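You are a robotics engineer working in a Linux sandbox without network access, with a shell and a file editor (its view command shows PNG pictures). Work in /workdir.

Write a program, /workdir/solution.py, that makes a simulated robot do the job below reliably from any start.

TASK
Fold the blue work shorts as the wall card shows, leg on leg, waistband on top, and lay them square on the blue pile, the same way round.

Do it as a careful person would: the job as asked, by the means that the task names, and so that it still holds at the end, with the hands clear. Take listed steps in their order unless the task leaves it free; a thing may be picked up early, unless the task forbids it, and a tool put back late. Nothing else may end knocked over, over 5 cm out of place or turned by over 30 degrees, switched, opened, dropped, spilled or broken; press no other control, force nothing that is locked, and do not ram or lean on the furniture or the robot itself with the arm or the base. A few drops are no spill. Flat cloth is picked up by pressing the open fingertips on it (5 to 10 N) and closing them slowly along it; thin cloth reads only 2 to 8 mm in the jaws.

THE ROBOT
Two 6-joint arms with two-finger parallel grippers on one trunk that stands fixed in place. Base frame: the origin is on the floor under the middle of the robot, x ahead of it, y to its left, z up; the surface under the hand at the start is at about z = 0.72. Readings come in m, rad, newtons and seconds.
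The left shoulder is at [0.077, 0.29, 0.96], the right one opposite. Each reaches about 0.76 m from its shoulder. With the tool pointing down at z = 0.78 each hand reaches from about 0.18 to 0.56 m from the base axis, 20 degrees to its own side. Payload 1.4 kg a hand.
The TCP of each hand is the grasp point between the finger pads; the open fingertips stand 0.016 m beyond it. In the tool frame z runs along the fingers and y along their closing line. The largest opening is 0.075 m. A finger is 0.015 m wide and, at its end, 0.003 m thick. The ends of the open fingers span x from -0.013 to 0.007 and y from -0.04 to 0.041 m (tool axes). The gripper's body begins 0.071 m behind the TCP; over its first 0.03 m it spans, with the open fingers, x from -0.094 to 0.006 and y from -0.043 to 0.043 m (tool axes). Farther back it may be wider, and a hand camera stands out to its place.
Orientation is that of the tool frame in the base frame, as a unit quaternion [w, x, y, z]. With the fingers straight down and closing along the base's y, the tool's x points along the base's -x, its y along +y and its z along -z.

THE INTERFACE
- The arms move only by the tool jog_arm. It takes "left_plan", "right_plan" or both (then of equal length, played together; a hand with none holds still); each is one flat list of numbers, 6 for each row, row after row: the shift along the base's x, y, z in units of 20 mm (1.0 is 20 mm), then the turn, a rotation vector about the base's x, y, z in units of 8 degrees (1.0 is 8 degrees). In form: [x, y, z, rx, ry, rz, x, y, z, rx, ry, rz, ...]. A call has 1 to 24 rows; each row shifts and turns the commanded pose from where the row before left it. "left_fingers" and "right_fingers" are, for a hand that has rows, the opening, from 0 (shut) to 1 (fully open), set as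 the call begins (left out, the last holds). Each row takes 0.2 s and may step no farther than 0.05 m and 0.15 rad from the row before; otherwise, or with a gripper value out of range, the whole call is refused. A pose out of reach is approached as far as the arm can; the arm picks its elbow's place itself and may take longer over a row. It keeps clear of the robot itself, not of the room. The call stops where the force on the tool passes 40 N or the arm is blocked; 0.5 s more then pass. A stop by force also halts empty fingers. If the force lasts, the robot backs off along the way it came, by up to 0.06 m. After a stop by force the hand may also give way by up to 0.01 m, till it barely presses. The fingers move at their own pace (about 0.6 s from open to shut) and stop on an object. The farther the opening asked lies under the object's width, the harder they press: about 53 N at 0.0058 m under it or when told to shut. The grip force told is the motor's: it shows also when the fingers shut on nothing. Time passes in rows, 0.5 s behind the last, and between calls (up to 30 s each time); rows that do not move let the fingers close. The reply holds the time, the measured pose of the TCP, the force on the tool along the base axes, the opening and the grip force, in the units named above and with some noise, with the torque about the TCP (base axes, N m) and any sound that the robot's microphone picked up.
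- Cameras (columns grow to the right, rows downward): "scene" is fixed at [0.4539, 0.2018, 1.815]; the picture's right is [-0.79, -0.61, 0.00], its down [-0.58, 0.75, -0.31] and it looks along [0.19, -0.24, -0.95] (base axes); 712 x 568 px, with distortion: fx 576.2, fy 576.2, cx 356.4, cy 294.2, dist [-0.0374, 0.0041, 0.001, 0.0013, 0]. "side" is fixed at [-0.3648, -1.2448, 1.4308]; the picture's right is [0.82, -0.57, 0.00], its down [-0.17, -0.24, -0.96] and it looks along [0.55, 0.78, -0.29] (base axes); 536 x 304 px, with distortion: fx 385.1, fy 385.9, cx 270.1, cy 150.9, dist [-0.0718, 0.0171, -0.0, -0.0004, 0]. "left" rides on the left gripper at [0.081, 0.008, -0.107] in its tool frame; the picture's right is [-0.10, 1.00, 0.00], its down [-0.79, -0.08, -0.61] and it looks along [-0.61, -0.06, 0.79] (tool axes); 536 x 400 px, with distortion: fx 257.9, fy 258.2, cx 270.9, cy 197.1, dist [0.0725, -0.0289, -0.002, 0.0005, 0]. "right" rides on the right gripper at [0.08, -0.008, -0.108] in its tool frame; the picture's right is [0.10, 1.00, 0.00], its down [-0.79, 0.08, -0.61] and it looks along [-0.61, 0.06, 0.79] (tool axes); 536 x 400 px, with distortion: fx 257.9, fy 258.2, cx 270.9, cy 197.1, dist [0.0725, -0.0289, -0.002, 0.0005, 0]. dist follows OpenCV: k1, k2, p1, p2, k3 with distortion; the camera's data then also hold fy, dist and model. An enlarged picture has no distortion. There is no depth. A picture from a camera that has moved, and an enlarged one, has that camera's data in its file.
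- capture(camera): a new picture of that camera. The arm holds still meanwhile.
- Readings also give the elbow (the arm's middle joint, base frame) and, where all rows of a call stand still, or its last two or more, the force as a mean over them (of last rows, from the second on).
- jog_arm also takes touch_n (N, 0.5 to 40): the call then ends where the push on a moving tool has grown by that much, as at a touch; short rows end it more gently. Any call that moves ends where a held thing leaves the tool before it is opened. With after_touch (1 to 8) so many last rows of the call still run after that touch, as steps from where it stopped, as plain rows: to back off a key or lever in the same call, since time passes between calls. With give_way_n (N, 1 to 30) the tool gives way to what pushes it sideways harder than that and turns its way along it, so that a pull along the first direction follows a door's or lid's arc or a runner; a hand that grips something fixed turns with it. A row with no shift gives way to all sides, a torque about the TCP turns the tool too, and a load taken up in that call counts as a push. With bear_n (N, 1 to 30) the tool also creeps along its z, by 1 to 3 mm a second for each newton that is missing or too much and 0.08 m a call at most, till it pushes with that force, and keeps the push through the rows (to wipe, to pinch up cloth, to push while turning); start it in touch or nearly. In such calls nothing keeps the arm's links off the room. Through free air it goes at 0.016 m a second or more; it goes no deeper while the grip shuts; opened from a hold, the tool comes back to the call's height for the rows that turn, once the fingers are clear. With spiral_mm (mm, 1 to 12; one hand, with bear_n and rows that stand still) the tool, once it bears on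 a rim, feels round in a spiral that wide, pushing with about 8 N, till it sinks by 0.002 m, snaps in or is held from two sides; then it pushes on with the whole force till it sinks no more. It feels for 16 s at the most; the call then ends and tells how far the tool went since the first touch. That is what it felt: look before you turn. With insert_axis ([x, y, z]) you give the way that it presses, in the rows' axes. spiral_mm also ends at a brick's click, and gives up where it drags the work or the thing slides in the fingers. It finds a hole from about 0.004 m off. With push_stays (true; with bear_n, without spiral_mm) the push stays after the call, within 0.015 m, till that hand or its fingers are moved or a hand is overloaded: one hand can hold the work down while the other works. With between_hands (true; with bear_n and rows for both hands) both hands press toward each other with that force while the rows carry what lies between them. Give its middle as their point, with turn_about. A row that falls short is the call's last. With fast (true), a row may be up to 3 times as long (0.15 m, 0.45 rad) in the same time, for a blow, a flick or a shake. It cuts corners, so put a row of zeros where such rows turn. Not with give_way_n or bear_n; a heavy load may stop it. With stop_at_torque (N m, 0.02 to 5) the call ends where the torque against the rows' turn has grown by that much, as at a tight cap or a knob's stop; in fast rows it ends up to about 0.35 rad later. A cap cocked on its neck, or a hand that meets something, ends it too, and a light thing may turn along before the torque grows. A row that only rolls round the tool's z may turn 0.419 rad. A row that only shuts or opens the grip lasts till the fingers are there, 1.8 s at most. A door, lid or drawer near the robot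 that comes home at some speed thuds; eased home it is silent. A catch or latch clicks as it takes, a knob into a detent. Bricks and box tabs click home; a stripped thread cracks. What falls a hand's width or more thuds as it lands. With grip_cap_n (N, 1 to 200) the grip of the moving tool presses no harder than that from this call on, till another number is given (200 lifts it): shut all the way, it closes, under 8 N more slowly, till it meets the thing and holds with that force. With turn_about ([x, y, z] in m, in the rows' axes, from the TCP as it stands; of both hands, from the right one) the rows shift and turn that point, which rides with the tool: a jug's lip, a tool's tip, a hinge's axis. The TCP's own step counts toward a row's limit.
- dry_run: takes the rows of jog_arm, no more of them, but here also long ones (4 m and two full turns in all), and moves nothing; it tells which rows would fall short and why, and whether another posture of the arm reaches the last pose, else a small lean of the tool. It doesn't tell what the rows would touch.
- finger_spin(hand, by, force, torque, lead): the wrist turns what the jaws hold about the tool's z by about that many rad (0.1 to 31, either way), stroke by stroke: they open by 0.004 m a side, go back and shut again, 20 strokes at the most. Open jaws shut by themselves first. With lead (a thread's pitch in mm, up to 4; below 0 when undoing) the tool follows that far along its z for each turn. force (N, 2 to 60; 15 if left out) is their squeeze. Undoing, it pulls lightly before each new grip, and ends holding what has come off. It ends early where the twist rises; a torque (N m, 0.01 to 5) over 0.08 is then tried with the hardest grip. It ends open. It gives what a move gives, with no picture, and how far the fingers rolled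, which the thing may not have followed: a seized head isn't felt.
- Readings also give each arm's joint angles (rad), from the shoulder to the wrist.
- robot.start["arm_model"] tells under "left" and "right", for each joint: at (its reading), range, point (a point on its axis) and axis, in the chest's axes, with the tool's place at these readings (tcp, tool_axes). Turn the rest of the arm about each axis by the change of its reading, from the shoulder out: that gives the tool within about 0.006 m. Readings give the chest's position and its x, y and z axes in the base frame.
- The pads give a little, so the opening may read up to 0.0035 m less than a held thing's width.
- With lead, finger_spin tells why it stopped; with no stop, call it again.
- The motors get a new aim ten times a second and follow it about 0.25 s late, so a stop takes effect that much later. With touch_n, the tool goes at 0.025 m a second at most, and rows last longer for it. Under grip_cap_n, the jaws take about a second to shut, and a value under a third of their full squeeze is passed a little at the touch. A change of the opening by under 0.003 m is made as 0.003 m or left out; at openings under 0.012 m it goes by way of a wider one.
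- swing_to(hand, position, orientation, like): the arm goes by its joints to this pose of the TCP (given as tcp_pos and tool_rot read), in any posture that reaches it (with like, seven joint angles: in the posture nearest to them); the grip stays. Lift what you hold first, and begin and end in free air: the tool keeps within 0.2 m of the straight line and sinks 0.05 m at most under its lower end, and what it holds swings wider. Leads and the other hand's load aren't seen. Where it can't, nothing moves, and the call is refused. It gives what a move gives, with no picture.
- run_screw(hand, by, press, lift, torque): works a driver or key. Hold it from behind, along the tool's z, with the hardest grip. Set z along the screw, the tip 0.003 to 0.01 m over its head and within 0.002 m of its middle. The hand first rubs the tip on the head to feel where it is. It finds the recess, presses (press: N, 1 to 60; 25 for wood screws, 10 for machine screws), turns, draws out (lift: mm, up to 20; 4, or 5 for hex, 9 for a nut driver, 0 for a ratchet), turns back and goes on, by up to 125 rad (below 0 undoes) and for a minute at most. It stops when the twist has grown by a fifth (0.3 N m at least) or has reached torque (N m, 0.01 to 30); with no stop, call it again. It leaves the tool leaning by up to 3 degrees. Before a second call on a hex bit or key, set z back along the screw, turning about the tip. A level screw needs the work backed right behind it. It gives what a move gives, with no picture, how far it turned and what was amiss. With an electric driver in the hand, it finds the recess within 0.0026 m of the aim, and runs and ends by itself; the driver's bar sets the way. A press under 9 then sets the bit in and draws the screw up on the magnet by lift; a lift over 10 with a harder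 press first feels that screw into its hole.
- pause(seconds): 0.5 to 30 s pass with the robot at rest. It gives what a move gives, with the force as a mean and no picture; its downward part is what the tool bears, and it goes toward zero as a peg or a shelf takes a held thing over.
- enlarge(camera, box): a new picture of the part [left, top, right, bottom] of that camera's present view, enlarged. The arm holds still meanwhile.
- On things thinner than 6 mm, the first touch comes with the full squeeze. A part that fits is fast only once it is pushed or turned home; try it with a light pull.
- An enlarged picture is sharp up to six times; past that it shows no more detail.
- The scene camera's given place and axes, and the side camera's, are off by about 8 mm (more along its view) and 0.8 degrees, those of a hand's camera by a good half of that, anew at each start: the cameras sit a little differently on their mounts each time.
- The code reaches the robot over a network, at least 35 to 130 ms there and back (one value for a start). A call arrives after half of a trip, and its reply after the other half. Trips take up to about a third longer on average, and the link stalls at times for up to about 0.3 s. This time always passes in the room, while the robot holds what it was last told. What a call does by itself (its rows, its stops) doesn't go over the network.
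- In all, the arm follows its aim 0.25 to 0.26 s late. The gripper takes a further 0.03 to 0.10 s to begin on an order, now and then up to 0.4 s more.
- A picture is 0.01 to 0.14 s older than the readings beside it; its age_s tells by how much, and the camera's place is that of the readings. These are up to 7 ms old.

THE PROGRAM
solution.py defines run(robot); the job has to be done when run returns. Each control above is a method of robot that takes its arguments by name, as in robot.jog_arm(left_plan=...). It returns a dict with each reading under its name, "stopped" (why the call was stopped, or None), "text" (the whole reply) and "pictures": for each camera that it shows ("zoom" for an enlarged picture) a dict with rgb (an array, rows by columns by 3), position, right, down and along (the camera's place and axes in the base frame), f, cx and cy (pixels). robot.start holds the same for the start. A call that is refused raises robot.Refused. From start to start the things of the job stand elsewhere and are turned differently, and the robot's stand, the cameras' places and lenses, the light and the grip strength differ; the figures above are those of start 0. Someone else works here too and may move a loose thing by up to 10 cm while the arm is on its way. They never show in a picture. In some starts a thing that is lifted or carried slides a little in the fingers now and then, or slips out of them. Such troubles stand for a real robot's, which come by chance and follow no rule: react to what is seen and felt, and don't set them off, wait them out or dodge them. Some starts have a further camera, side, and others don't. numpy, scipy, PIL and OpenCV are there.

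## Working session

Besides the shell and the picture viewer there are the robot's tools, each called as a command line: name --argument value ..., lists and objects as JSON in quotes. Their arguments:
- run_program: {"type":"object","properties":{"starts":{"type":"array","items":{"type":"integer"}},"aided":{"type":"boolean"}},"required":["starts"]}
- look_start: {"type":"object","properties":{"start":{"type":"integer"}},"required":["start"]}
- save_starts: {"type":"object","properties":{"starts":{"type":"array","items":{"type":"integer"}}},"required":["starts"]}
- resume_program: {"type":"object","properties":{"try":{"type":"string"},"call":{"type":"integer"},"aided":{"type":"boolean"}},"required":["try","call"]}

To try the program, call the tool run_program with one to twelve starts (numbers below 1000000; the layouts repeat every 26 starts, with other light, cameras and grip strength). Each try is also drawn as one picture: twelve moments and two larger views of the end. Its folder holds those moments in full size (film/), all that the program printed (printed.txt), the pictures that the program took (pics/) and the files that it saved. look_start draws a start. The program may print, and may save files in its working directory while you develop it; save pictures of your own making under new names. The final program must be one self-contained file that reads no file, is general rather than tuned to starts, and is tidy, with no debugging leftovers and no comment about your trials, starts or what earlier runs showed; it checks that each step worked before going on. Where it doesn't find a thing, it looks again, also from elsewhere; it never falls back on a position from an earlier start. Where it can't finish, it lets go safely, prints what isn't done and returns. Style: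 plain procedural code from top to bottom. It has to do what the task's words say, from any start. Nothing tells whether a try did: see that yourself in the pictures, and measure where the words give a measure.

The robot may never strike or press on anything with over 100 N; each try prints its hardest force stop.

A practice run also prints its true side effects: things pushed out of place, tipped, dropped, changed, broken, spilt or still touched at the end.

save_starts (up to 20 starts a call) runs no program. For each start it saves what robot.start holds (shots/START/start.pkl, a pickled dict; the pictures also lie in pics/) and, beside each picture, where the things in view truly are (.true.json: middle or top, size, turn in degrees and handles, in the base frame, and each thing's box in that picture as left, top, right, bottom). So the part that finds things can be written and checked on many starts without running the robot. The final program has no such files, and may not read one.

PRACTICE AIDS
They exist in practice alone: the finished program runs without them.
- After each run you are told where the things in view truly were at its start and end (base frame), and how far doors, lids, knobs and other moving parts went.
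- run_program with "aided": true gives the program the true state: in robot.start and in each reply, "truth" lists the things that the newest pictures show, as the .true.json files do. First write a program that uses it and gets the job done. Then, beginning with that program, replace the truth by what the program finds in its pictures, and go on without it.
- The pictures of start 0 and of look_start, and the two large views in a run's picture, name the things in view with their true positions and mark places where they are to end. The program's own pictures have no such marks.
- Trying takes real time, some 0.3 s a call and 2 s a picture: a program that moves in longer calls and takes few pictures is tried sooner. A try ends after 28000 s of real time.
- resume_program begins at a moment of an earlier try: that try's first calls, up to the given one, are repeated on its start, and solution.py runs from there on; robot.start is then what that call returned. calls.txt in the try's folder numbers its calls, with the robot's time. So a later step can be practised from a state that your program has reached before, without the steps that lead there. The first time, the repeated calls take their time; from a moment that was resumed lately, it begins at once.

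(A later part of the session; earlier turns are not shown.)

```bash
cd /workdir && python dev/k11.py 076; grep CENTRED runs/076_*/log.txt; ls runs/076_start335; wc -l src/*
```

```text
076_start314 headings [4.1 3.7 4.6] edges [ 1.  8.  8. 12.] size [-5. -1.] mid [9. 4.] centre [-12.  27.] nl [-138.  152.] nr [-115. -132.] own [-84. 118.] top 0.777
076_start315 headings [4.2 3.3 5. ] edges [ 1. 16. -2. 10.] size [-15. -10.] mid [3. 7.] centre [-14.  28.] nl [-138.  151.] nr [-115. -120.] own [-88. 107.] top 0.783
076_start317 headings [10.   7.1  1. ] edges [12. -6. 16. 33.] size [15. 29.] mid [7. 6.] centre [-4. 36.] nl [-127.  161.] nr [-122. -124.] own [-88. 135.] top 0.781
076_start321 headings [0.3 1.5 3.3] edges [-0. -2.  5. -6.] size [ 2. -5.] mid [ 3. -6.] centre [-14.  19.] nl [-139.  145.] nr [-123. -135.] own [-94. 121.] top 0.778
076_start322 headings [ 2.5  0.9 -2.6] edges [11. -4.  6.  2.] size [-3.  3.] mid [ 6. -4.] centre [-4. 23.] nl [-116.  152.] nr [-128. -113.] own [-83. 108.] top 0.782
076_start323 headings [-0.3 -1.4  0.4] edges [  0.   0.  -5. -10.] size [ -3. -13.] mid [-3. -5.] centre [-18.  15.] nl [-139.  149.] nr [-137. -133.] own [-91. 108.] top 0.78
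076_start325 headings [-1.4 -2.1 -0.5] edges [12. -0.  2. -8.] size [ -7. -14.] mid [ 6. -6.] centre [-14.  15.] nl [-125.  150.] nr [-127. -131.] own [-86. 109.] top 0.78
076_start329 headings [ 7.2  5.8 -0. ] edges [15.  0.  8. 32.] size [ 5. 23.] mid [4. 8.] centre [-9. 40.] nl [-124.  165.] nr [-124. -112.] own [-82. 120.] top 0.782
076_start330 headings [2.  0.3 3.4] edges [12.  9.  8. -5.] size [ -8. -11.] mid [11.  2.] centre [-6. 20.] nl [-127.  153.] nr [-110. -135.] own [-85. 123.] top 0.779
076_start331 headings [ 0.2 -1.2 -3.3] edges [-1.  2. -1.  3.] size [-0. -1.] mid [-0.  2.] centre [-15.  24.] nl [-124.  161.] nr [-140. -111.] own [-93. 104.] top 0.783
076_start332 headings [1.3 0.9 1.8] edges [ 2.  1. -0.  5.] size [-6.  3.] mid [2. 2.] centre [-11.  26.] nl [-137.  159.] nr [-128. -122.] own [-91. 125.] top 0.782
/workdir/runs/076_start335 not folded
[ 2.7  1.7  1.2 -2.4  0.3  4.4  1. ] [ 3.3  2.8  2.6  7.5 13.5  3.8  5. ]
runs/076_start314/log.txt:CENTRED [-84.1, 118.5, -6.9, -173.1, -24.4, 32.8, 18.0, -37.6, 4.5, -5.0]
runs/076_start315/log.txt:CENTRED [-88.1, 106.7, 3.2, -176.6, -26.7, 32.7, 20.0, -23.8, 0.4, 0.2]
runs/076_start317/log.txt:CENTRED [-88.4, 134.8, -18.0, -176.4, -32.0, 38.5, 18.0, -18.5, -1.1, -7.5]
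runs/076_start321/log.txt:CENTRED [-94.1, 121.0, -0.8, -185.5, -24.6, 35.8, 17.0, -34.4, 2.5, -12.7]
runs/076_start322/log.txt:CENTRED [-83.3, 108.0, 5.7, -178.2, -27.8, 30.1, 16.0, -42.4, 0.1, 2.7]
runs/076_start323/log.txt:CENTRED [-90.5, 108.1, 4.7, -180.8, -24.5, 33.8, 15.0, -28.6, 1.6, 0.9]
runs/076_start325/log.txt:CENTRED [-86.1, 108.5, 3.9, -179.6, -21.9, 33.4, 16.0, -33.1, -0.1, 6.4]
runs/076_start330/log.txt:CENTRED [-85.3, 123.5, -11.1, -168.2, -20.4, 29.5, 19.0, -23.5, 2.3, -2.9]
runs/076_start331/log.txt:CENTRED [-93.2, 104.1, 8.3, -180.5, -31.8, 32.0, 19.0, -30.4, 2.2, 1.0]
runs/076_start332/log.txt:CENTRED [-90.7, 124.6, -4.2, -183.9, -30.7, 35.6, 18.0, -23.3, 0.4, -0.9]
calls.txt
film
film.png
log.pkl
log.txt
pics
printed.txt
solution.py
  241 src/a_base.py
  195 src/b_see.py
  494 src/c_steps.py
  930 total
```

```bash
cd /workdir && cat src/a_base.py src/b_see.py
```

```text
"""Fold the work shorts leg on leg, then in half, and lay them square on the pile.

Lengths are metres and angles degrees (joints: radians), in the base frame.
A hand pose is (fingertips, rotation).  A place on the table is (x, y, heading).
"""
import cv2
import numpy as np
from scipy.optimize import least_squares
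from scipy.spatial.transform import Rotation

TABLE = 0.72
HANDS = ('left', 'right')
SIDE = {'left': 1, 'right': -1}
JOINTS = [0, 1, 3, 4, 5, 6]     # the entries of the joint readings that move
FINGERTIP = 0.016               # from the TCP to the fingertips
OPEN = 0.02                     # fingers farther apart than this hold no cloth
UP = np.array([0.0, 0.0, 1.0])

# The cut of the shorts: u from the hems to the waistband, v from the middle seam to the left.
LEFT_CUT = np.array([(0.189, 0), (0.183, 0.009), (0.165, 0.0175), (0, 0.035), (0, 0.3185), (0.17, 0.302),
                     (0.192, 0.286), (0.225, 0.284), (0.30, 0.266), (0.37, 0.238), (0.44, 0.198), (0.479, 0.197)])
RIGHT_CUT = LEFT_CUT * (1, -1)
CROTCH, HEM_CORNER = LEFT_CUT[0], LEFT_CUT[4]
SPREAD_CUT = np.vstack([LEFT_CUT, RIGHT_CUT[:0:-1]])
STRIP_CUT = np.vstack([(0.189, -0.009), (0.17, -0.023), (0, -0.039), RIGHT_CUT[4:], (0.479, -0.005)])
# Folded pairs about their middle, the waistband toward +u: the upper and the lower one of the pile.
FOLDED_CUT = np.array([(0.135, 0.152), (0.131, -0.040), (0.087, -0.043), (0.062, -0.059), (0.061, -0.137),
                       (-0.11, -0.130), (-0.137, -0.119), (-0.129, 0.157)])
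LOWER_CUT = np.array([(0.125, 0.150), (0.125, -0.039), (0.087, -0.040), (0.06, -0.056), (0.053, -0.151),
                      (-0.05, -0.145), (-0.11, -0.134), (-0.146, -0.110), (-0.133, 0.155)])
# The shorts as they come out of the second fold.
PACKET_CUT = np.array([(0.143, 0.160), (0.141, 0.09), (0.147, -0.046), (0.09, -0.051), (0.061, -0.068), (0.059, -0.148),
                       (0.02, -0.152), (-0.05, -0.146), (-0.12, -0.128), (-0.137, -0.115), (-0.13, 0.16)])
# A shape is a list of layers: (outline, height over the table).
SPREAD = [(SPREAD_CUT, 0.002), (SPREAD_CUT, 0.008)]
STRIP = [(STRIP_CUT, 0.003), (STRIP_CUT, 0.013)]
PACKET = [(PACKET_CUT, 0.006), (PACKET_CUT, 0.016)]
PILE = [(FOLDED_CUT, 0.030), (LOWER_CUT, 0.008)]
FULL_PILE = PILE + [(PACKET_CUT, 0.036), (PACKET_CUT, 0.052)]

state = {}


class Trouble(Exception):
    """A step can't be done."""


class Slip(Trouble):
    """The cloth has left the fingers."""


# ---------------------------------------------------------------- geometry

def turned(vector):
    return Rotation.from_rotvec(vector).as_matrix()


def spin(angle):
    c, s = np.cos(np.radians(angle)), np.sin(np.radians(angle))
    return np.array([[c, -s], [s, c]])


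def direction(vector):
    return np.degrees(np.arctan2(vector[1], vector[0]))


def on_table(place, points):
    """Points of a thing that lies at this place, in the base frame."""
    return np.asarray(points) @ spin(place[2]).T + place[:2]


def in_own(place, points):
    return (np.asarray(points) - place[:2]) @ spin(place[2])


def placed(point, spot, heading):
    """The place of a thing that has its own point at this spot."""
    return np.r_[spot - spin(heading) @ point, heading]


def outside(outline, points):
    """How far each point lies outside an outline (below 0: inside)."""
    sides = np.roll(outline, -1, 0) - outline
    d = points[:, None] - outline
    along = np.clip((d * sides).sum(2) / (sides * sides).sum(1), 0, 1)
    distance = np.sqrt(((d - along[..., None] * sides) ** 2).sum(2).min(1))
    spans = (d[..., 1] < 0) != (d[..., 1] < sides[:, 1])
    before = (d[..., 0] * sides[:, 1] - d[..., 1] * sides[:, 0]) * np.sign(sides[:, 1]) < 0
    return np.where((spans & before).sum(1) % 2, -distance, distance)


def rim(outline):
    """Points a centimetre apart along an outline, and the outward normals there."""
    points, normals = [], []
    for a, b in zip(outline, np.roll(outline, -1, 0)):
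        length = np.linalg.norm(b - a)
        n = max(1, round(length / 0.01))
        points += [a + (b - a) * (k + 0.5) / n for k in range(n)]
        normals += [spin(90) @ (b - a) / length] * n
    points, normals = np.array(points), np.array(normals)
    return points, normals * np.sign(outside(outline, points + 0.001 * normals))[:, None]


# ---------------------------------------------------------------- the arms

def forward(hand, q):
    """The TCP and the tool's rotation at these joint angles, with each joint's point and axis."""
    model = state['model'][hand]
    rotation, shift, points, axes = np.eye(3), state['chest'], [], []
    for angle, j in zip(q, JOINTS):
        point, axis = np.array(model['point'][j]), np.array(model['axis'][j])
        points.append(rotation @ point + shift)
        axes.append(rotation @ axis)
        step = cv2.Rodrigues(axis / np.linalg.norm(axis) * (angle - model['at'][j]))[0]
        shift, rotation = shift + rotation @ (point - step @ point), rotation @ step
    return rotation @ model['tcp'] + shift, rotation @ np.transpose(model['tool_axes']), np.array(points), np.array(axes)


def inverse(hand, tips, tool, q):
    """The joint readings near q that bring a hand to a true pose, and whether the arm takes them with ease."""
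    for _ in range(15):
        tcp, rotation, points, axes = forward(hand, q + state['errors'][hand][:6])
        error = np.r_[tips - FINGERTIP * tool[:, 2] - tcp, 0.2 * Rotation.from_matrix(tool @ rotation.T).as_rotvec()]
        if np.linalg.norm(error) < 0.001:
            break
        slope = np.vstack([np.cross(axes, tcp - points).T, 0.2 * axes.T])
        change = slope.T @ np.linalg.solve(slope @ slope.T + 1e-4 * np.eye(6), error)
        q = q + change * min(1, 0.4 / np.abs(change).max())
        q[2] = max(q[2], 0.5)
    low, high = np.array(state['model'][hand]['range'])[JOINTS].T
    low[2] = 0.65               # a straighter elbow is weak
    return q, np.linalg.norm(error) < 0.002 and (q > low + 0.06).all() and (q < high - 0.06).all()


def misreading(hand, q, offsets):
    """The rotation and shift that take a pose as read at q to where it truly is."""
    read_at, read_tool = forward(hand, q)[:2]
    true_at, true_tool = forward(hand, q + offsets)[:2]
    rotation = true_tool @ read_tool.T
    return rotation, true_at - rotation @ read_at


def joints(hand):
    return np.array(state['reply'][hand + '_joint angles'])[JOINTS]


def as_read(hand):
    w, x, y, z = state['reply'][hand + '_tool_rot']
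    return np.array(state['reply'][hand + '_tcp_pos']), Rotation.from_quat([x, y, z, w]).as_matrix()


def where(hand):
    """The true pose of a hand."""
    tcp, tool = as_read(hand)
    rotation, shift = misreading(hand, joints(hand), state['errors'][hand][:6])
    return rotation @ (tcp + FINGERTIP * tool[:, 2]) + shift, rotation @ tool


def take_stock(hands):
    """Count the next move from where the hands are, so that it makes up for their trailing."""
    for hand in hands:
        state['aim'][hand], state['command'][hand] = where(hand), as_read(hand)


def leant(tool, angle, heading):
    """Swing the fingers toward a heading."""
    return turned(np.radians(angle) * np.r_[spin(heading) @ (0, -1), 0]) @ tool


def pose(spot, height, yaw, *leans):
    """A hand pose over a spot, with any number of leans (angle, heading)."""
    tool = turned(np.radians(yaw) * UP) @ np.diag([-1.0, 1.0, -1.0])
    for angle, heading in leans:
        tool = leant(tool, angle, heading)
    return np.r_[spot, TABLE + height], tool


def within_reach(hand, tips, tool):
    """The pose with the fingers swung away from the shoulder by as much as the arm needs to reach it."""
    outward = direction(tips[:2] - state['model'][hand]['point'][0][:2])
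    for angle in range(0, 70, 3):
        if inverse(hand, tips, leant(tool, angle, outward), joints(hand))[1]:
            return tips, leant(tool, angle, outward)
    return tips, tool


def raised(poses, height):
    return {hand: (tips + height * UP, tool) for hand, (tips, tool) in poses.items()}


def shifted(poses, shifts):
    return {hand: (tips + shifts[hand], tool) for hand, (tips, tool) in poses.items()}


def aimed(hands):
    return {hand: state['aim'][hand] for hand in hands}


def width(hand):
    return state['reply'][hand + '_width']


def move(way, step=0.045, fingers=None, **options):
    """Take the hands through a list of {hand: pose}; tell whether they got to the last one."""
    hands = list(way[0])
    poses = {hand: [state['aim'][hand]] for hand in hands}
    for goal in way:
        start = {hand: poses[hand][-1] for hand in hands}
        goal = {hand: within_reach(hand, *goal[hand]) for hand in hands}
        shift = {hand: goal[hand][0] - start[hand][0] for hand in hands}
        turn = {hand: Rotation.from_matrix(goal[hand][1] @ start[hand][1].T).as_rotvec() for hand in hands}
        n = int(max(max(np.linalg.norm(shift[hand]) / step, np.linalg.norm(turn[hand]) / 0.125) for hand in hands)) + 1
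        for hand in hands:
            poses[hand] += [(start[hand][0] + shift[hand] * k / n, turned(turn[hand] * k / n) @ start[hand][1])
                            for k in range(1, n + 1)]
    for first in range(1, len(poses[hands[0]]), 24):
        plans = dict(options)
        for hand in hands:
            q, offsets, rows = joints(hand), state['errors'][hand][:6], []
            for tips, tool in poses[hand][first:first + 24]:
                q = inverse(hand, tips, tool, q)[0]
                rotation, shift = misreading(hand, q, offsets)
                last_tcp, last_tool = state['command'][hand]
                row_shift = rotation.T @ (tips - FINGERTIP * tool[:, 2] - shift) - last_tcp
                row_turn = Rotation.from_matrix(rotation.T @ tool @ last_tool.T).as_rotvec()
                row_shift *= min(1, 0.049 / (np.linalg.norm(row_shift) + 1e-9))
                row_turn *= min(1, 0.148 / (np.linalg.norm(row_turn) + 1e-9))
                rows += [*(row_shift / 0.02), *(np.degrees(row_turn) / 8)]
                state['aim'][hand] = tips, tool
                state['command'][hand] = last_tcp + row_shift, turned(row_turn) @ last_tool
            plans[hand + '_plan'] = [float(value) for value in rows]
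            if fingers is not None:
                plans[hand + '_fingers'] = fingers
        state['reply'] = state['robot'].jog_arm(**plans)
        short = max(np.linalg.norm(where(hand)[0] - state['aim'][hand][0]) for hand in hands)
        if state['reply']['stopped'] or short > (0.1 if 'bear_n' in options else 0.05):
            take_stock(hands)
            return False
    return True


# ---------------------------------------------------------------- seeing

def blueness(rgb, blur):
    smooth = cv2.GaussianBlur(rgb.astype(np.float32), (0, 0), blur) + 6
    return np.log(smooth[..., 2] / smooth[..., 0]), smooth.mean(2)


def cloth_blueness(rgb):
    """How blue the cloth is to this camera, from a picture that shows cloth and table."""
    blue, light = blueness(rgb, 2)
    pale = np.median(blue[light > np.percentile(light, 80)])
    cloth = (blue > pale + 0.28) & (blue < pale + 0.58)
    return np.median(blue[cloth]) if cloth.mean() > 0.02 else None


def see(camera):
    """Take a picture.  Its view holds labels (1 cloth, -1 table, 0 other) and rays to the cloth's edges."""
    picture = state['robot'].capture(camera=camera)['pictures'][camera]
    if state['blue'].get(camera) is None:
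        state['blue'][camera] = cloth_blueness(picture['rgb'])
    level = state['blue'][camera]
    view = {'camera': camera, 'joints': joints(camera) if camera in HANDS else None,
            'position': np.array(picture['position']),
            'axes': np.transpose([picture['right'], picture['down'], picture['along']]),
            'lens': np.array([[picture['f'], 0, picture['cx']], [0, picture.get('fy', picture['f']), picture['cy']], [0, 0, 1]]),
            'bend': np.array(picture.get('dist', [0] * 5), float),
            'labels': np.zeros(picture['rgb'].shape[:2], np.float32), 'rays': np.zeros((0, 3))}
    if level is None:
        return view
    blue, light = blueness(picture['rgb'], 1.6)
    blue -= level
    cloth = cv2.morphologyEx(((blue > -0.12) & (blue < 0.2)).astype(np.uint8), cv2.MORPH_OPEN, np.ones((3, 3)))
    lit = light > (1.15 * np.median(light[cloth > 0]) if cloth.any() else 0)
    table = cv2.morphologyEx(((blue < -0.34) & (blue > -0.6) & lit).astype(np.uint8), cv2.MORPH_OPEN, np.ones((2, 2)))
    view['labels'] = cloth.astype(np.float32) - table
    between = (cv2.distanceTransform(1 - cloth, cv2.DIST_L2, 3) < 4) & (cv2.distanceTransform(1 - table, cv2.DIST_L2, 3) < 3.5)
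    over = blueness(picture['rgb'], 1)[0] - (level - 0.29)
    edges = []
    for dy, dx in ((0, 1), (1, 0)):
        a, b = over[:over.shape[0] - dy, :over.shape[1] - dx], over[dy:, dx:]
        y, x = np.nonzero((a * b < 0) & between[:a.shape[0], :a.shape[1]])
        share = a[y, x] / (a[y, x] - b[y, x])
        edges.append(np.c_[x + share * dx, y + share * dy])
    edges = np.vstack(edges)
    if len(edges):
        edges = edges[np.unique(edges // 4, axis=0, return_index=True)[1]]
        flat = cv2.undistortPoints(edges[:, None].astype(float), view['lens'], view['bend'])[:, 0]
        rays = np.c_[flat, np.ones(len(flat))]
        view['rays'] = rays[rays @ view['axes'][2] < -0.3 * np.linalg.norm(rays, axis=1)]
    return view


def viewpoint(view, errors):
    """The true position and axes of a view's camera.  Errors: six joint offsets, the mount's turn, its shift."""
    error = errors[view['camera']]
    position, axes = view['position'] + view['axes'] @ error[9:], view['axes'] @ turned(error[6:9])
    if view['joints'] is None:
        return position, axes
    rotation, shift = misreading(view['camera'], view['joints'], error[:6])
    return rotation @ position + shift, rotation @ axes


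def sight_lines(views, errors):
    """Each edge ray as its spot at table height, its run for each metre of height, and that spot's likely error."""
    lines = []
    for view in views:
        position, axes = viewpoint(view, errors)
        rays, height = view['rays'] @ axes.T, position[2] - TABLE
        run = rays[:, :2] / np.minimum(rays[:, 2:], -0.05)
        blur = 0.0015 if view['joints'] is None else 0.005
        lines.append(np.c_[position[:2] - run * height, run, 0.001 + blur * height * (1 + (run ** 2).sum(1))])
    return np.vstack(lines)


def miss(lines, shape, place):
    """How far each sight line passes outside a shape at this place."""
    return np.min([outside(outline, in_own(place, lines[:, :2] + height * lines[:, 2:4])) for outline, height in shape], 0)


def labels_at(views, spots, height):
    """What the views show at these spots: from 1 (cloth) to -1 (table); 0 where they don't tell."""
    total, count = 0, 0
    for view in views:
        position, axes = viewpoint(view, state['errors'])
        ahead = (np.c_[spots, np.full(len(spots), TABLE + height)] - position) @ axes
        flat = ahead[:, :2] / np.maximum(ahead[:, 2:], 1e-3)
        r2 = (flat ** 2).sum(1, keepdims=True)
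        pixels = flat * (1 + view['bend'][0] * r2 + view['bend'][1] * r2 ** 2) @ view['lens'][:2, :2] + view['lens'][:2, 2]
        rows, columns = view['labels'].shape
        shown = (r2[:, 0] < 2) & (pixels >= 0).all(1) & (pixels <= (columns - 1, rows - 1)).all(1)
        x, y = np.where(shown[:, None], pixels, 0).round().astype(int).T
        label = view['labels'][y, x] * shown * (2 if view['joints'] is None else 1)
        total, count = total + label, count + np.abs(label)
    return total / np.maximum(count, 1)


def within(points, part):
    if part is None:
        return np.ones(len(points), bool)
    return (points[:, 0] > part[0]) & (points[:, 0] < part[1]) & (points[:, 1] > part[2]) & (points[:, 1] < part[3])


def search(views, shape, guess, shift, turn, part=None):
    """The place near the guess where most of the outline has cloth inside it and table outside."""
    points, normals = rim(shape[0][0])
    points, normals = points[within(points, part)], normals[within(points, part)]
    middle = points.mean(0)
    centre, cell = on_table(guess, middle), 0.005
    half = int((np.linalg.norm(points - middle, axis=1).max() + shift + 0.03) / cell) + 2
    grid = np.stack(np.meshgrid(*[np.arange(-half, half + 1)] * 2, indexing='ij'), -1).reshape(-1, 2)
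    chart = labels_at(views, centre + cell * grid, np.mean([height for _, height in shape]))
    chart = cv2.GaussianBlur(chart.reshape(2 * half + 1, -1), (0, 0), 1).ravel()
    steps = grid[(np.abs(grid).max(1) <= shift / cell) & (grid % 2 == 0).all(1)]
    stride = np.array([2 * half + 1, 1])
    best = (-np.inf, guess)
    for change in np.arange(-(turn // 2), turn // 2 + 1) * 2.0:
        heading = guess[2] + change
        inner, outer = [(((points - middle + band * normals) @ spin(heading).T / cell).round().astype(int) + half) @ stride
                        for band in (-0.012, 0.012)]
        cells = (steps @ stride)[:, None]
        score = np.clip(np.minimum(chart[cells + inner], -chart[cells + outer]), -0.4, 1).mean(1)
        score -= 0.03 * ((steps * cell / shift) ** 2).sum(1) + 0.03 * (change / turn) ** 2
        if score.max() > best[0]:
            best = score.max(), placed(middle, centre + cell * steps[score.argmax()], heading)
    return best[1]


def locate(views, shape, guess, shift=0.12, turn=16, part=None):
    """The place of a shape, or of a part (u from, u to, v from, v to) of it; None if the views don't show it."""
    place = search(views, shape, guess, shift, turn, part)
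    points, normals = rim(shape[0][0])
    points, normals = points[within(points, part)], normals[within(points, part)]
    middle, height = points.mean(0), np.mean([height for _, height in shape])
    lines = sight_lines(views, state['errors'])
    for band, scale in ((0.02, 3), (0.01, 1)):
        spots = in_own(place, lines[:, :2] + height * lines[:, 2:4])
        near = lines[within(spots, part) & (np.abs(miss(lines, shape, place)) < band)]
        if len(near) < 10:
            return None
        centre, heading = on_table(place, middle), place[2]
        fit = least_squares(lambda x: np.r_[miss(near, shape, placed(middle, centre + x[:2] / 100, heading + x[2])) / near[:, 4], x / 2],
                            np.zeros(3), loss='cauchy', f_scale=scale, diff_step=1e-4)
        place = placed(middle, centre + fit.x[:2] / 100, heading + fit.x[2])
    deep, inner, outer = [labels_at(views, on_table(place, points + band * normals), height) for band in (-0.025, -0.012, 0.012)]
    agrees, differs = np.mean((inner > 0.3) & (outer < -0.3)), np.mean((deep < -0.3) & (inner < -0.3))
    doubt = np.sqrt(np.diag(np.linalg.inv(fit.jac.T @ fit.jac)))
    return place if agrees > 0.25 and differs < 0.15 and doubt[:2].max() < 0.3 else None


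def beside(views, shape, place):
    """The views without the edges that belong to this shape."""
    return [dict(view, rays=view['rays'][miss(sight_lines([view], state['errors']), shape, place) > 0.008]) for view in views]


def sticks_out(views, shape, place):
    """How far the cloth's edges reach beyond a shape, stray points aside."""
    misses = miss(sight_lines(views, state['errors']), shape, place)
    misses = misses[np.abs(misses) < 0.15]
    return np.percentile(misses, 95) if len(misses) else np.inf


def adjust(views, things, scales):
    """Fit the errors of arms and cameras, and the places of the things, to all these views together.

    things is a list of (shape, place).  Gives the new places and, for each view, the share of its edges that fit.
    """
    cameras = sorted({view['camera'] for view in views})
    likely = {camera: np.r_[[0.045] * 6, [0.008] * 3, [0.004] * 3] if camera in HANDS else
              np.r_[[0] * 6, [0.014] * 3, [0.012] * 3] for camera in cameras}
    thinned = [dict(view, rays=view['rays'][::len(view['rays']) // 150 + 1]) for view in views]

    def unpack(x):
        errors = {camera: x[12 * k:12 * k + 12] * likely[camera] for k, camera in enumerate(cameras)}
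        return errors, [place + change * (0.03, 0.03, 3) for (_, place), change in zip(things, x[12 * len(cameras):].reshape(-1, 3))]

    def misses(x, some):
        errors, places = unpack(x)
        lines = sight_lines(some, errors)
        return np.min([miss(lines, shape, place) for (shape, _), place in zip(things, places)], 0) / lines[:, 4]

    def costs(x, scale):
        errors, edges = unpack(x)[0], misses(x, thinned)
        # Joint offsets mostly turn the hand; they leave the TCP within some millimetres of its reading.
        drift = [forward(view['camera'], view['joints'] + errors[view['camera']][:6])[0] - forward(view['camera'], view['joints'])[0]
                 for view in views if view['joints'] is not None]
        return np.r_[0.3 * np.sign(edges) * np.sqrt(np.log1p((edges / scale) ** 2)), x, np.ravel(drift) / 0.004]

    x = np.r_[np.concatenate([state['errors'][camera] / np.maximum(likely[camera], 1e-9) for camera in cameras]), np.zeros(3 * len(things))]
    for scale in scales:
        x = least_squares(costs, x, args=(scale,), max_nfev=8, ftol=1e-3).x
    errors, places = unpack(x)
    state['errors'].update(errors)
    return places, [np.mean(np.abs(misses(x, [view])) < 1.5) if len(view['rays']) else 0 for view in thinned]
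```

```bash
cd /workdir && cat src/c_steps.py
```

```text
# ---------------------------------------------------------------- small actions

def look(cameras=('scene',) + HANDS):
    state['views'] = [see(camera) for camera in cameras]
    return state['views']


def overview():
    """Poses high over the table's near edge from which the hands' cameras see the work."""
    return {hand: pose((0.255, 0.26 * side), 0.33, -30 * side, (20, -25 * side)) for hand, side in SIDE.items()}


def watch_pose(pile):
    """Where the right hand's camera sees the pile and the table before it."""
    return pose((0.38, min(0.08, pile[1] - 0.48)), 0.31, 75, (28, 65))


def stand_back():
    """Take the open hands up, back along the table and then out to the overview."""
    up = {hand: (np.r_[tips[:2], max(tips[2], TABLE + 0.12)], tool) for hand, (tips, tool) in aimed(HANDS).items()}
    back = {hand: (np.r_[0.32, (2 * up[hand][0][1] + tips[1]) / 3, TABLE + 0.26], tool) for hand, (tips, tool) in overview().items()}
    move([up, back, overview()], fingers=1)
    take_stock(HANDS)


def find(name, shape, guess, shift=0.12, turn=16, part=None):
    """Locate a thing in the last pictures; failing that, look again from elsewhere and search more widely."""
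    place = locate(state['views'], shape, guess, shift, turn, part)
    if place is None:
        stand_back()
        views = look()
        move([{hand: pose((0.3, 0.2 * side), 0.29, -80 * side, (18, 0)) for hand, side in SIDE.items()}])
        state['views'] = views + look(HANDS)
        place = locate(state['views'], shape, guess, shift + 0.1, turn + 10, part)
        if place is None:
            raise Trouble(name + ' could not be found')
        stand_back()
    return place


def hover(poses, fingers):
    """Bring the hands over these poses, from above."""
    if not move([raised(poses, 0.14), raised(poses, 0.07)], fingers=fingers):
        raise Trouble('the hands did not get over the cloth')


def approach(places, find_again, poses_at, fingers):
    """Hover over the cloth and look again, until it is seen to lie where the hands are.  Gives its places."""
    for _ in range(4):
        hover(poses_at(places), fingers)
        look()
        places = find_again(places)
        if all(np.linalg.norm(tips + 0.07 * UP - state['aim'][hand][0]) < 0.025 for hand, (tips, _) in poses_at(places).items()):
            return places
    raise Trouble('the shorts do not lie still')


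def press(poses, force):
    """Set the fingertips on the cloth and bear on it."""
    take_stock(poses)
    move([raised(poses, 0.03), raised(poses, 0.003)], step=0.014)
    move([aimed(poses)] * 7, bear_n=force)


def lift(hands):
    """Go straight up from bearing on the cloth."""
    move([raised(aimed(hands), 0.08)], step=0.025)
    take_stock(hands)


def carry(way, step, thickness):
    """Move hands that hold cloth, and make sure that they still do."""
    arrived = move(way, step=step)
    if any(width(hand) < thickness for hand in way[0]):
        raise Slip('the cloth slipped out of the fingers')
    if not arrived and any(np.linalg.norm(where(hand)[0] - tips) > 0.08 for hand, (tips, _) in way[-1].items()):
        raise Trouble('a hand was stopped on its way')


def pinch(places, find_again, poses_at, opening, force, thickness):
    """Press open fingertips on the cloth and close them along it, until each hand holds enough.  Gives its places.

    A hand that comes up empty tries again a little to the side, while the other one holds on.
    """
    def empty_at(places):
        return {hand: (tips + aside, tool) for hand, (tips, tool) in poses_at(places).items() if not thickness < width(hand) < OPEN}

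    for attempt, aside in enumerate(((0, 0, 0), (0.007, 0.005, 0), (-0.003, -0.006, 0), (0.012, -0.003, 0), (0.003, 0.01, 0))):
        places = approach(places, find_again, empty_at, opening)
        poses = empty_at(places)
        press(poses, force + attempt)
        move([aimed(poses)] * 2, fingers=0, grip_cap_n=50, bear_n=force + attempt)
        poses = empty_at(places)
        if not poses:
            return places
        move([aimed(poses)] * 2, fingers=opening)
        lift(poses)
    raise Trouble('the cloth could not be pinched up')


def slide(way):
    """Press shut fingers on the cloth at the first poses, take it along through the others, stand back and look.

    Friction holds the soft arms back, so each stage aims ahead by what the last one lacked.
    """
    press(way[0], 3)
    lead = {hand: 0.003 * UP for hand in way[0]}
    for poses in way[1:]:
        if not move([shifted(poses, lead)], step=0.025, bear_n=1):
            break
        for hand in lead:
            lead[hand][:2] = np.clip(lead[hand][:2] + 0.7 * (poses[hand][0] - where(hand)[0])[:2], -0.06, 0.06)
    move([{hand: (np.r_[where(hand)[0][:2], tips[2]], tool) for hand, (tips, tool) in aimed(lead).items()}])
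    lift(lead)
    stand_back()
    look()


def let_go():
    """Set down whatever the hands hold and take them clear."""
    take_stock(HANDS)
    low = {hand: (np.r_[tips[:2], min(tips[2], TABLE + 0.06)], tool) for hand, (tips, tool) in aimed(HANDS).items()
           if 0.001 < width(hand) < OPEN}
    if low:
        move([low], step=0.02)
        move([aimed(low)], fingers=0.6)
    stand_back()


def persist(step):
    """Do a step.  After a slip, set the cloth down and begin the step anew from fresh pictures."""
    for _ in range(2):
        try:
            return step()
        except Slip:
            let_go()
            look()
    return step()


# ---------------------------------------------------------------- the steps

# Parts of the spread shorts: (u from, u to, v from, v to).
BODY = (0.22, 0.6, -0.4, 0.12)
INNER_LEG = (-0.1, 0.175, 0.0, 0.22)
LEFT_CORNERS = {'left': (0.37, 0.6, 0.07, 0.4), 'right': (-0.1, 0.16, 0.2, 0.4)}
RIGHT_ENDS = {'left': (0.3, 0.6, -0.4, -0.05), 'right': (-0.1, 0.16, -0.4, -0.15)}
RIGHT_HALF = (-0.1, 0.6, -0.4, -0.08)
# The first fold: where the hands pinch the left half, and where they lay it on the right one.
GRIPS = {'left': np.array([0.451, 0.190]), 'right': np.array([0.035, 0.3075])}
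LANDINGS = {'left': np.array([0.451, -0.182]), 'right': np.array([0.030, -0.293])}
RIDGE = np.array([0.206, -0.140])       # the middle of the second fold
OUTER_LEG = (-0.1, 0.3, -0.4, -0.06)    # the edges that set its direction
# The folded shorts: where the left hand holds them, and the part that stays down.
HITCH = np.array([-0.090, 0.116])
TRAILING_PART = (-0.11, 0.2, -0.2, 0.13)
UNFURLING = np.array([-0.022, 0.010])   # how far the raised corner reaches out again as it is lowered
LAST_PULL = np.array([-0.012, 0.025])   # the straight end of the way onto the pile
SQUARE = 4.5                            # the heading of the trailing part when the whole lies square


def find_pile(guess):
    """Look for the pile with both hands' cameras, from further places if need be."""
    for aside in (0, 0.08, -0.08):
        y = min(guess[1] + aside, state['home'][1] + 0.62)
        move([{'left': pose((0.26, y - 0.1), 0.31, 35, (18, 30)), 'right': watch_pose(guess)}])
        views = look()
        move([{'left': pose((0.29, y - 0.15), 0.31, 80, (20, 25))}])
        views = views + look(['left'])
        pile = locate(views, PILE, guess, 0.2, 30)
        if pile is not None:
            return pile, views
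    raise Trouble('the pile could not be found')


def survey():
    """Find the shorts and the pile, and calibrate arms and cameras on their edges."""
    for _ in range(3):
        state['errors'] = {camera: np.zeros(12) for camera in state['errors']}
        take_stock(HANDS)
        views = look(HANDS)
        move([overview()], fingers=1)
        views = views + look()
        shorts = search([views[2]], SPREAD, np.array([0.24, 0.0, 0.0]), 0.25, 24)
        for u, v, height, yaw, lean in ((0.08, 0.24, 0.29, -90, 18), (0.2, 0.18, 0.24, -90, 25),
                                        (0.22, 0.18, 0.09, -90, 15), (0.09, 0.20, 0.13, 0, 0)):
            move([{hand: pose(np.clip(on_table(shorts, (u, v * side)), (0.3, -0.34), (0.47, 0.34)), height, yaw * side, (lean, 0))
                   for hand, side in SIDE.items()}])
            views = views + look(HANDS)
        (state['home'],), _ = adjust(views, [(SPREAD, shorts)], (8, 3))
        pile, more = find_pile(np.r_[on_table(state['home'], (0.2, 0.55)), state['home'][2]])
        (state['home'], state['pile']), fits = adjust(views + more, [(SPREAD, state['home']), (PILE, pile)], (2, 0.7))
        stand_back()
        if np.mean(fits) > 0.5:
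            return
    raise Trouble('the shorts are not to be seen spread flat')


def turn_shorts():
    """Give the spread shorts a quarter turn, so that their left side lies toward the robot."""
    home = state['home']
    goal = on_table(home, CROTCH)
    goal += np.clip((0.47, -0.04) - goal, (-0.02, -0.03), (0.07, 0.02))
    grips = {'left': (0.37, 0.18), 'right': (0.15, -0.205)}

    def poses_at(shorts, s=0):
        crotch = on_table(shorts, CROTCH)
        spot = crotch + (goal - crotch) * s ** 3 + (0, 0.035 * np.sin(np.pi * s))
        place = placed(CROTCH, spot, shorts[2] + (home[2] + 90 - shorts[2]) * s)
        return {hand: pose(on_table(place, grips[hand]), 0, yaw) for hand, yaw in (('left', 55 * s - 115), ('right', 90 * s))}

    shorts = approach(home, lambda old: find('the shorts', SPREAD, old), poses_at, 0)
    slide([poses_at(shorts, s) for s in np.linspace(0, 1, 13)])
    state['shorts'] = placed(CROTCH, goal, home[2] + 88)


def bring_leg():
    """Draw the left leg, which lags in the turn, into line, and push its corner in to where a hand can pinch it.

    Gives the places of the parts that the hands are to pinch.
    """
    body = find('the turned shorts', SPREAD, state['shorts'], part=BODY)
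    nearest = max(0.235, state['home'][0])
    crotch = on_table(body, CROTCH)
    leg = find('the left leg', SPREAD, placed(CROTCH, crotch, body[2] - 25), 0.04, 34, INNER_LEG)
    if leg[2] < body[2] - 6:
        grip = next(((0.04, v) for v in np.arange(0.22, 0.08, -0.01) if on_table(leg, (0.04, v))[0] > nearest + 0.01), (0.04, 0.08))
        root = on_table(leg, CROTCH)
        way = [{'left': pose(on_table(body, (0.41, 0.08)), 0, -70),
                'right': pose(on_table(placed(CROTCH, root + (crotch - root) * s, leg[2] + (body[2] - leg[2]) * s), grip), 0, 88)}
               for s in np.linspace(0, 1, 6)]
        hover(way[0], 0)
        slide(way)
        leg = find('the left leg', SPREAD, body, 0.05, 14, INNER_LEG)
    for _ in range(3):
        push = nearest - on_table(leg, HEM_CORNER)[0]
        if push < 0.01:
            break
        grip = next(((0.05, v) for v in np.arange(0.27, 0.1, -0.01) if on_table(leg, (0.05, v))[0] > nearest - 0.015), (0.05, 0.1))
        spot, shift = on_table(leg, grip), (0.85 * push + 0.02) * np.array([1, 0.1])
        way = [{'right': pose(spot + shift * s, 0, 88, (6, 180))} for s in np.linspace(0, 1, 5)]
        hover(way[0], 0)
        slide(way)
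        leg = find('the corner of the left leg', SPREAD, placed(grip, spot + shift, leg[2] + 8), 0.06, 24, LEFT_CORNERS['right'])
    return {'left': body, 'right': leg}


def fold_leg_on_leg():
    """Take the left side by waistband and hem, draw the shorts near, and lay the left half on the right."""
    def find_again(old):
        return old | {hand: find('a corner of the left side', SPREAD, old[hand], 0.06, 14, LEFT_CORNERS[hand])
                      for hand in HANDS if width(hand) > OPEN}

    def poses_at(places):
        waist, hem = (on_table(places[hand], GRIPS[hand]) for hand in HANDS)
        yaw = np.clip(places['right'][2], 80, 90 + 300 * max(0, hem[0] - 0.235))
        # The right hand leans, so that its outer finger bears on the table and gets under the thin edge.
        return {'left': pose(waist, 0, places['left'][2] - 180), 'right': pose(hem, 0.002, yaw, (5, yaw - 90))}

    def held(x_left, z_left, lean_left, x_right, z_right, lean_right):
        span = np.linalg.norm(GRIPS['left'] - GRIPS['right']) - 0.004
        y = waist[1] - np.sqrt(span ** 2 - (z_left - z_right) ** 2 - (x_left - x_right) ** 2)
        return {'left': pose((x_left, waist[1]), z_left, -90, (lean_left, 0)),
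                'right': pose((x_right, y), z_right, 90, (lean_right, 0))}

    def over(share, z_left, z_right, lean_left, lean_right):
        spots = {hand: on_table(ends[hand], LANDINGS[hand] * (1, share)) for hand in HANDS}
        return {'left': pose(spots['left'], z_left, ends['left'][2] - 180, (lean_left, 0)),
                'right': pose(spots['right'], z_right, ends['right'][2], (lean_right, 0))}

    def update_ends(shift, turn):
        for hand in HANDS:
            seen = locate(state['views'], SPREAD, ends[hand], shift, turn, RIGHT_ENDS[hand])
            ends[hand] = ends[hand] if seen is None else seen

    pinch(bring_leg(), find_again, poses_at, 0.6, 7, 0.0013)
    waist, hem = (state['aim'][hand][0] for hand in HANDS)
    back = max(0.225, state['home'][0] - 0.06)
    carry([held(waist[0] + 0.01, 0.04, -10, hem[0] + 0.015, 0.05, -10), held(waist[0], 0.10, -20, hem[0] + 0.01, 0.18, -15)], 0.03, 0.001)
    take_stock(HANDS)
    carry([held(back + 0.06, 0.16, -10, back + 0.01, 0.27, 5), held(back + 0.05, 0.22, 0, back, 0.35, 15)], 0.03, 0.001)
    lower = locate(look(), SPREAD, placed(CROTCH, np.array([back + 0.1, waist[1] - 0.26]), 96), part=RIGHT_HALF)
    if lower is None:
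        raise Trouble('the right half could not be found')
    ends = {hand: lower for hand in HANDS}
    update_ends(0.05, 14)
    move([over(0, 0.17, 0.29, -10, 10), over(0.5, 0.11, 0.18, -20, 10), over(0.85, 0.05, 0.065, -25, 0)], step=0.03)
    look()
    update_ends(0.03, 6)
    take_stock(HANDS)
    move([over(1, 0.016, 0.016, -25, 0)], step=0.015)
    move([shifted(aimed(HANDS), dict.fromkeys(HANDS, (0.005, 0, 0)))], fingers=0.25)
    move([shifted(aimed(HANDS), dict.fromkeys(HANDS, (0.015, 0, 0.05)))], step=0.015)
    stand_back()
    look()
    state['shorts'] = find_strip(lower)
    if sticks_out(beside(state['views'], PILE, state['pile']), STRIP, state['shorts']) > 0.04:
        raise Trouble('the legs do not lie on each other')


def find_strip(guess, turn=16):
    return find('the shorts folded leg on leg', STRIP, guess, turn=turn)


def turn_strip():
    """Turn the folded shorts back, so that their hems lie toward the robot again."""
    pile, strip = state['pile'], state['shorts']
    goal = np.array([np.clip(state['home'][0] + 0.18, 0.43, 0.46), min(0.06, pile[1] - 0.35)])
    grips = {'left': ((0.35, -0.05), -50), 'right': ((0.07, -0.23), 38)}

    def poses_at(strip, s=0):
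        start, heading = on_table(strip, RIDGE), strip[2] + (-17 - strip[2]) * s
        spot = start + (goal - start) * s
        if s > 0:               # keep the waistband's corner off the pile
            spot[1] = min(spot[1], pile[1] - 0.485 + 0.003 * max(0, 50 - heading))
        place = placed(RIDGE, spot, heading)
        return {hand: pose(on_table(place, grip), 0, 0.8 * heading + yaw, (12 * s, -90 * SIDE[hand]))
                for hand, (grip, yaw) in grips.items()}

    for _ in range(3):
        strip = approach(strip, find_strip, poses_at, 0)
        slide([poses_at(strip, s) for s in np.linspace(0, 1, 15)])
        strip = find_strip(placed(RIDGE, goal, -12), 40)
        if strip[2] < 0:
            state['shorts'] = strip
            return
    raise Trouble('the folded shorts do not turn')


def on_ridge(middle, heading, height, lean):
    """Both hands on the line of the second fold, their fingers closing across it."""
    return {hand: pose(middle + spin(heading) @ (0, 0.105 * SIDE[hand]), height, heading + 90, (tilt, heading + 90), (lean, heading))
            for hand, tilt in (('left', -5), ('right', 20))}


def fold_in_half():
    """Lift the shorts by the line of the fold and lay them down with the legs under the waistband.

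    The left hand keeps hold of its corner.
    """
    def find_again(old):
        whole = find_strip(old)
        leg = locate(state['views'], STRIP, whole, 0.02, 4, OUTER_LEG)
        return whole if leg is None else placed(RIDGE, on_table(whole, RIDGE), leg[2])

    def along(s, height, lean):
        return on_ridge(end + spin(heading) @ (s, 0), heading, height, lean)

    state['pile'] = find_pile(state['pile'])[0]
    stand_back()
    strip = pinch(state['shorts'], find_again, lambda place: on_ridge(on_table(place, RIDGE), place[2] + 0.3, 0, 0), 1, 9, 0.005)
    middle, heading = on_table(strip, RIDGE), max(state['pile'][2], -4) - 23
    end = np.clip(on_table(state['pile'], (-0.04, -0.35)), (0.38, -0.1), (0.40, 0.25)) - spin(heading) @ (0, 0.105)
    carry([on_ridge(middle + (0.01, 0), strip[2], 0.10, 8)], 0.035, 0.004)
    take_stock(HANDS)
    carry([on_ridge(middle + (0.04, 0), (strip[2] + heading) / 2, 0.21, 30), along(0.24, 0.32, 52), along(0.31, 0.32, 60)], 0.035, 0.004)
    carry([along(0.32, 0.29, 60), along(0.26, 0.255, 55), along(0.235, 0.21, 50), along(0.15, 0.16, 40),
           along(0.07, 0.09, 35), along(0, 0.04, 30)], 0.025, 0.004)
    move([aimed(['right'])], fingers=0.6)
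    move([{'right': along(-0.02, 0.06, 20)['right']}, {'right': along(-0.02, 0.14, 5)['right']},
          {'right': pose(end + (0, -0.2), 0.28, 70, (20, 60))}, {'right': watch_pose(state['pile'])}])
    state['shorts'] = placed(HITCH, where('left')[0][:2], heading)


def trail(path, heading):
    """The headings that the folded shorts take as their corner is drawn along a path toward the pile.

    They swing in behind the hand like a trailer, a shorter one while they are all on the table.
    """
    headings = [heading]
    for spot, step in zip(path, np.diff(path, axis=0)):
        free = np.interp(spot[1], (-0.17, -0.09), (1, 0))
        drawbar, length = headings[-1] + 116 + 9 * free, 0.19 - 0.035 * free
        headings.append(headings[-1] + np.degrees(np.linalg.norm(step) / length * np.sin(np.radians(direction(step) - drawbar))))
    return headings


def tow_path(start, heading, hitch):
    """The curve to the start of the last pull after which the shorts lie square, in the pile's own frame."""
    s = np.linspace(0, 1, int(np.linalg.norm(hitch - start) / 0.025) + 2)[:, None]
    paths = [(1 - s) ** 2 * start + 2 * s * (1 - s) * (bend, 0.06) + s ** 2 * (hitch + UNFURLING - LAST_PULL)
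             for bend in np.arange(-0.06, 0.24, 0.005)]
    return min(paths, key=lambda path: abs(trail(path, heading)[-1] - SQUARE))


def find_packet(guess):
    return find('the folded shorts', PACKET, guess, 0.08, 20, TRAILING_PART)


def at_corner(spot, heading, height, lean, tilt):
    """The left hand at the corner of the folded shorts, whose spot and heading are in the pile's own frame."""
    yaw = state['pile'][2] + heading
    return {'left': pose(on_table(state['pile'], spot), height, yaw + 90, (tilt, yaw + 90), (lean, yaw))}


def hitch_on(packet):
    """Where the hand holds the folded shorts, allowing for the slack that comes out as they swing into line."""
    seen, askew = in_own(packet, where('left')[0][:2]), state['pile'][2] - packet[2]
    return HITCH + np.clip((0.4, 0.75) * (seen - HITCH) + 0.00045 * (31 - askew), -0.02, 0.02)


def tow(hitch, halt):
    """Draw the folded shorts along their curve, until the hand has come to this v of the pile."""
    pile = state['pile']
    heading = state['shorts'][2] - pile[2]
    path = tow_path(in_own(pile, where('left')[0][:2]), heading, hitch)
    headings, to_go = trail(path, heading), np.linalg.norm(path - path[-1], axis=1)
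    move([at_corner(path[k], headings[k], np.interp(to_go[k], (0, 0.11), (0.06, 0.085)), 19 + 22 * to_go[k],
                    np.interp(to_go[k], (0.11, 0.26, 0.5), (38, 20, -5)))
          for k in range(1, max(2, np.sum(path[:, 1] < halt)))], step=0.03)
    spot = where('left')[0][:2]
    state['shorts'] = placed(hitch, spot, pile[2] + headings[np.linalg.norm(on_table(pile, path) - spot, axis=1).argmin()])
    if width('left') < 0.004:
        raise Slip('the folded shorts slipped out of the fingers')


def centred(hitch, pile):
    """The hitch, corrected by how far the trailing edge still overhangs the pile as the scene camera has placed it."""
    lines = sight_lines(look(['scene']), state['errors'])
    spots = in_own(pile, lines[:, :2] + 0.035 * lines[:, 2:4])
    edge = spots[within(spots, (-0.08, 0.04, -0.22, -0.11)), 1]
    if len(edge) < 5:
        return hitch
    to_go = hitch + UNFURLING - in_own(state['pile'], where('left')[0][:2])
    overhang = -0.147 - np.median(edge) - to_go[1]
    return hitch + (0, np.clip(0.8 * overhang - 0.6 * (hitch - HITCH)[1], -0.018, 0.025))


def lay_on_pile():
    """Draw the folded shorts by their raised corner onto the pile, looking on the way, and let go."""
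    def corner_grip(packet):
        spot = in_own(state['pile'], on_table(packet, HITCH - (0.015, 0)))
        return at_corner(spot, packet[2] - state['pile'][2], 0.035 if spot[1] > -0.16 else 0.005, 0, 10)

    if width('left') > OPEN:
        move([{'right': watch_pose(state['pile'])}])
        state['shorts'] = pinch(find_packet(state['shorts']), find_packet, corner_grip, 1, 9, 0.005)
        lift(['left'])
    views = beside(look(), PACKET, state['shorts'])
    pile = locate(views, PILE, state['pile'])
    if pile is not None and np.linalg.norm(pile[:2] - state['pile'][:2]) > 0.025:
        state['pile'] = pile
    from_above = locate(views[:1], PILE, state['pile'], 0.03, 6)
    take_stock(['left'])
    hitch, recognised = HITCH, False
    for halt in (-0.11, -0.01):
        tow(hitch, halt)
        views = beside(look(['scene', 'right']), PILE, state['pile'])
        packet = locate(views, PACKET, state['shorts'], 0.04, 16, TRAILING_PART)
        if packet is not None:
            state['shorts'], recognised = packet, True
            hitch = hitch_on(packet)
    if not recognised:
        raise Trouble('the second fold has not left the shorts in shape')
    tow(hitch, np.inf)
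    if from_above is not None:
        hitch = centred(hitch, from_above)
    take_stock(['left'])
    move([at_corner(hitch + UNFURLING, 0, 0.05, 20, 38)])
    move([aimed(['left'])], fingers=0.6)
    move([at_corner(hitch + UNFURLING - (0.015, 0.025), 0, 0.10, 10, 38)])


def pat_flat():
    """Press the roll of the fold down, with the wrist leaning away from the wall; then look at the pile."""
    pile = state['pile']
    take_stock(['left'])
    for v in (0.13, 0.085, 0.035, -0.02, -0.075, -0.115):
        pat = {'left': pose(on_table(pile, (-0.1, v)), 0.045, pile[2] + 90, (22 + 125 * v, pile[2] + 90))}
        move([raised(pat, 0.05)], fingers=0)
        move([raised(pat, -0.023), raised(pat, -0.023), raised(pat, 0.05)], step=0.02)
    move([{'left': pose((0.26, pile[1] - 0.1), 0.31, 35, (18, 30))}], fingers=1)
    if sticks_out(look(['scene', 'left']), FULL_PILE, pile) > 0.035:
        raise Trouble('the shorts stick out over the pile')


def run(robot):
    state.update(robot=robot, reply=robot.start, model=robot.start['arm_model'], chest=np.array(robot.start['chest position']),
                 errors=dict.fromkeys(('scene',) + HANDS), blue={}, aim={}, command={})
    to_do = ['folding leg on leg', 'folding in half', 'laying square on the pile']
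    try:
        survey()
        turn_shorts()
        persist(fold_leg_on_leg)
        to_do.pop(0)
        turn_strip()
        persist(fold_in_half)
        to_do.pop(0)
        persist(lay_on_pile)
        pat_flat()
        print('The shorts lie folded on the pile.')
    except (Trouble, robot.Refused) as trouble:
        print(f'Not done: {", ".join(to_do)}; {trouble}.')
        let_go()
```

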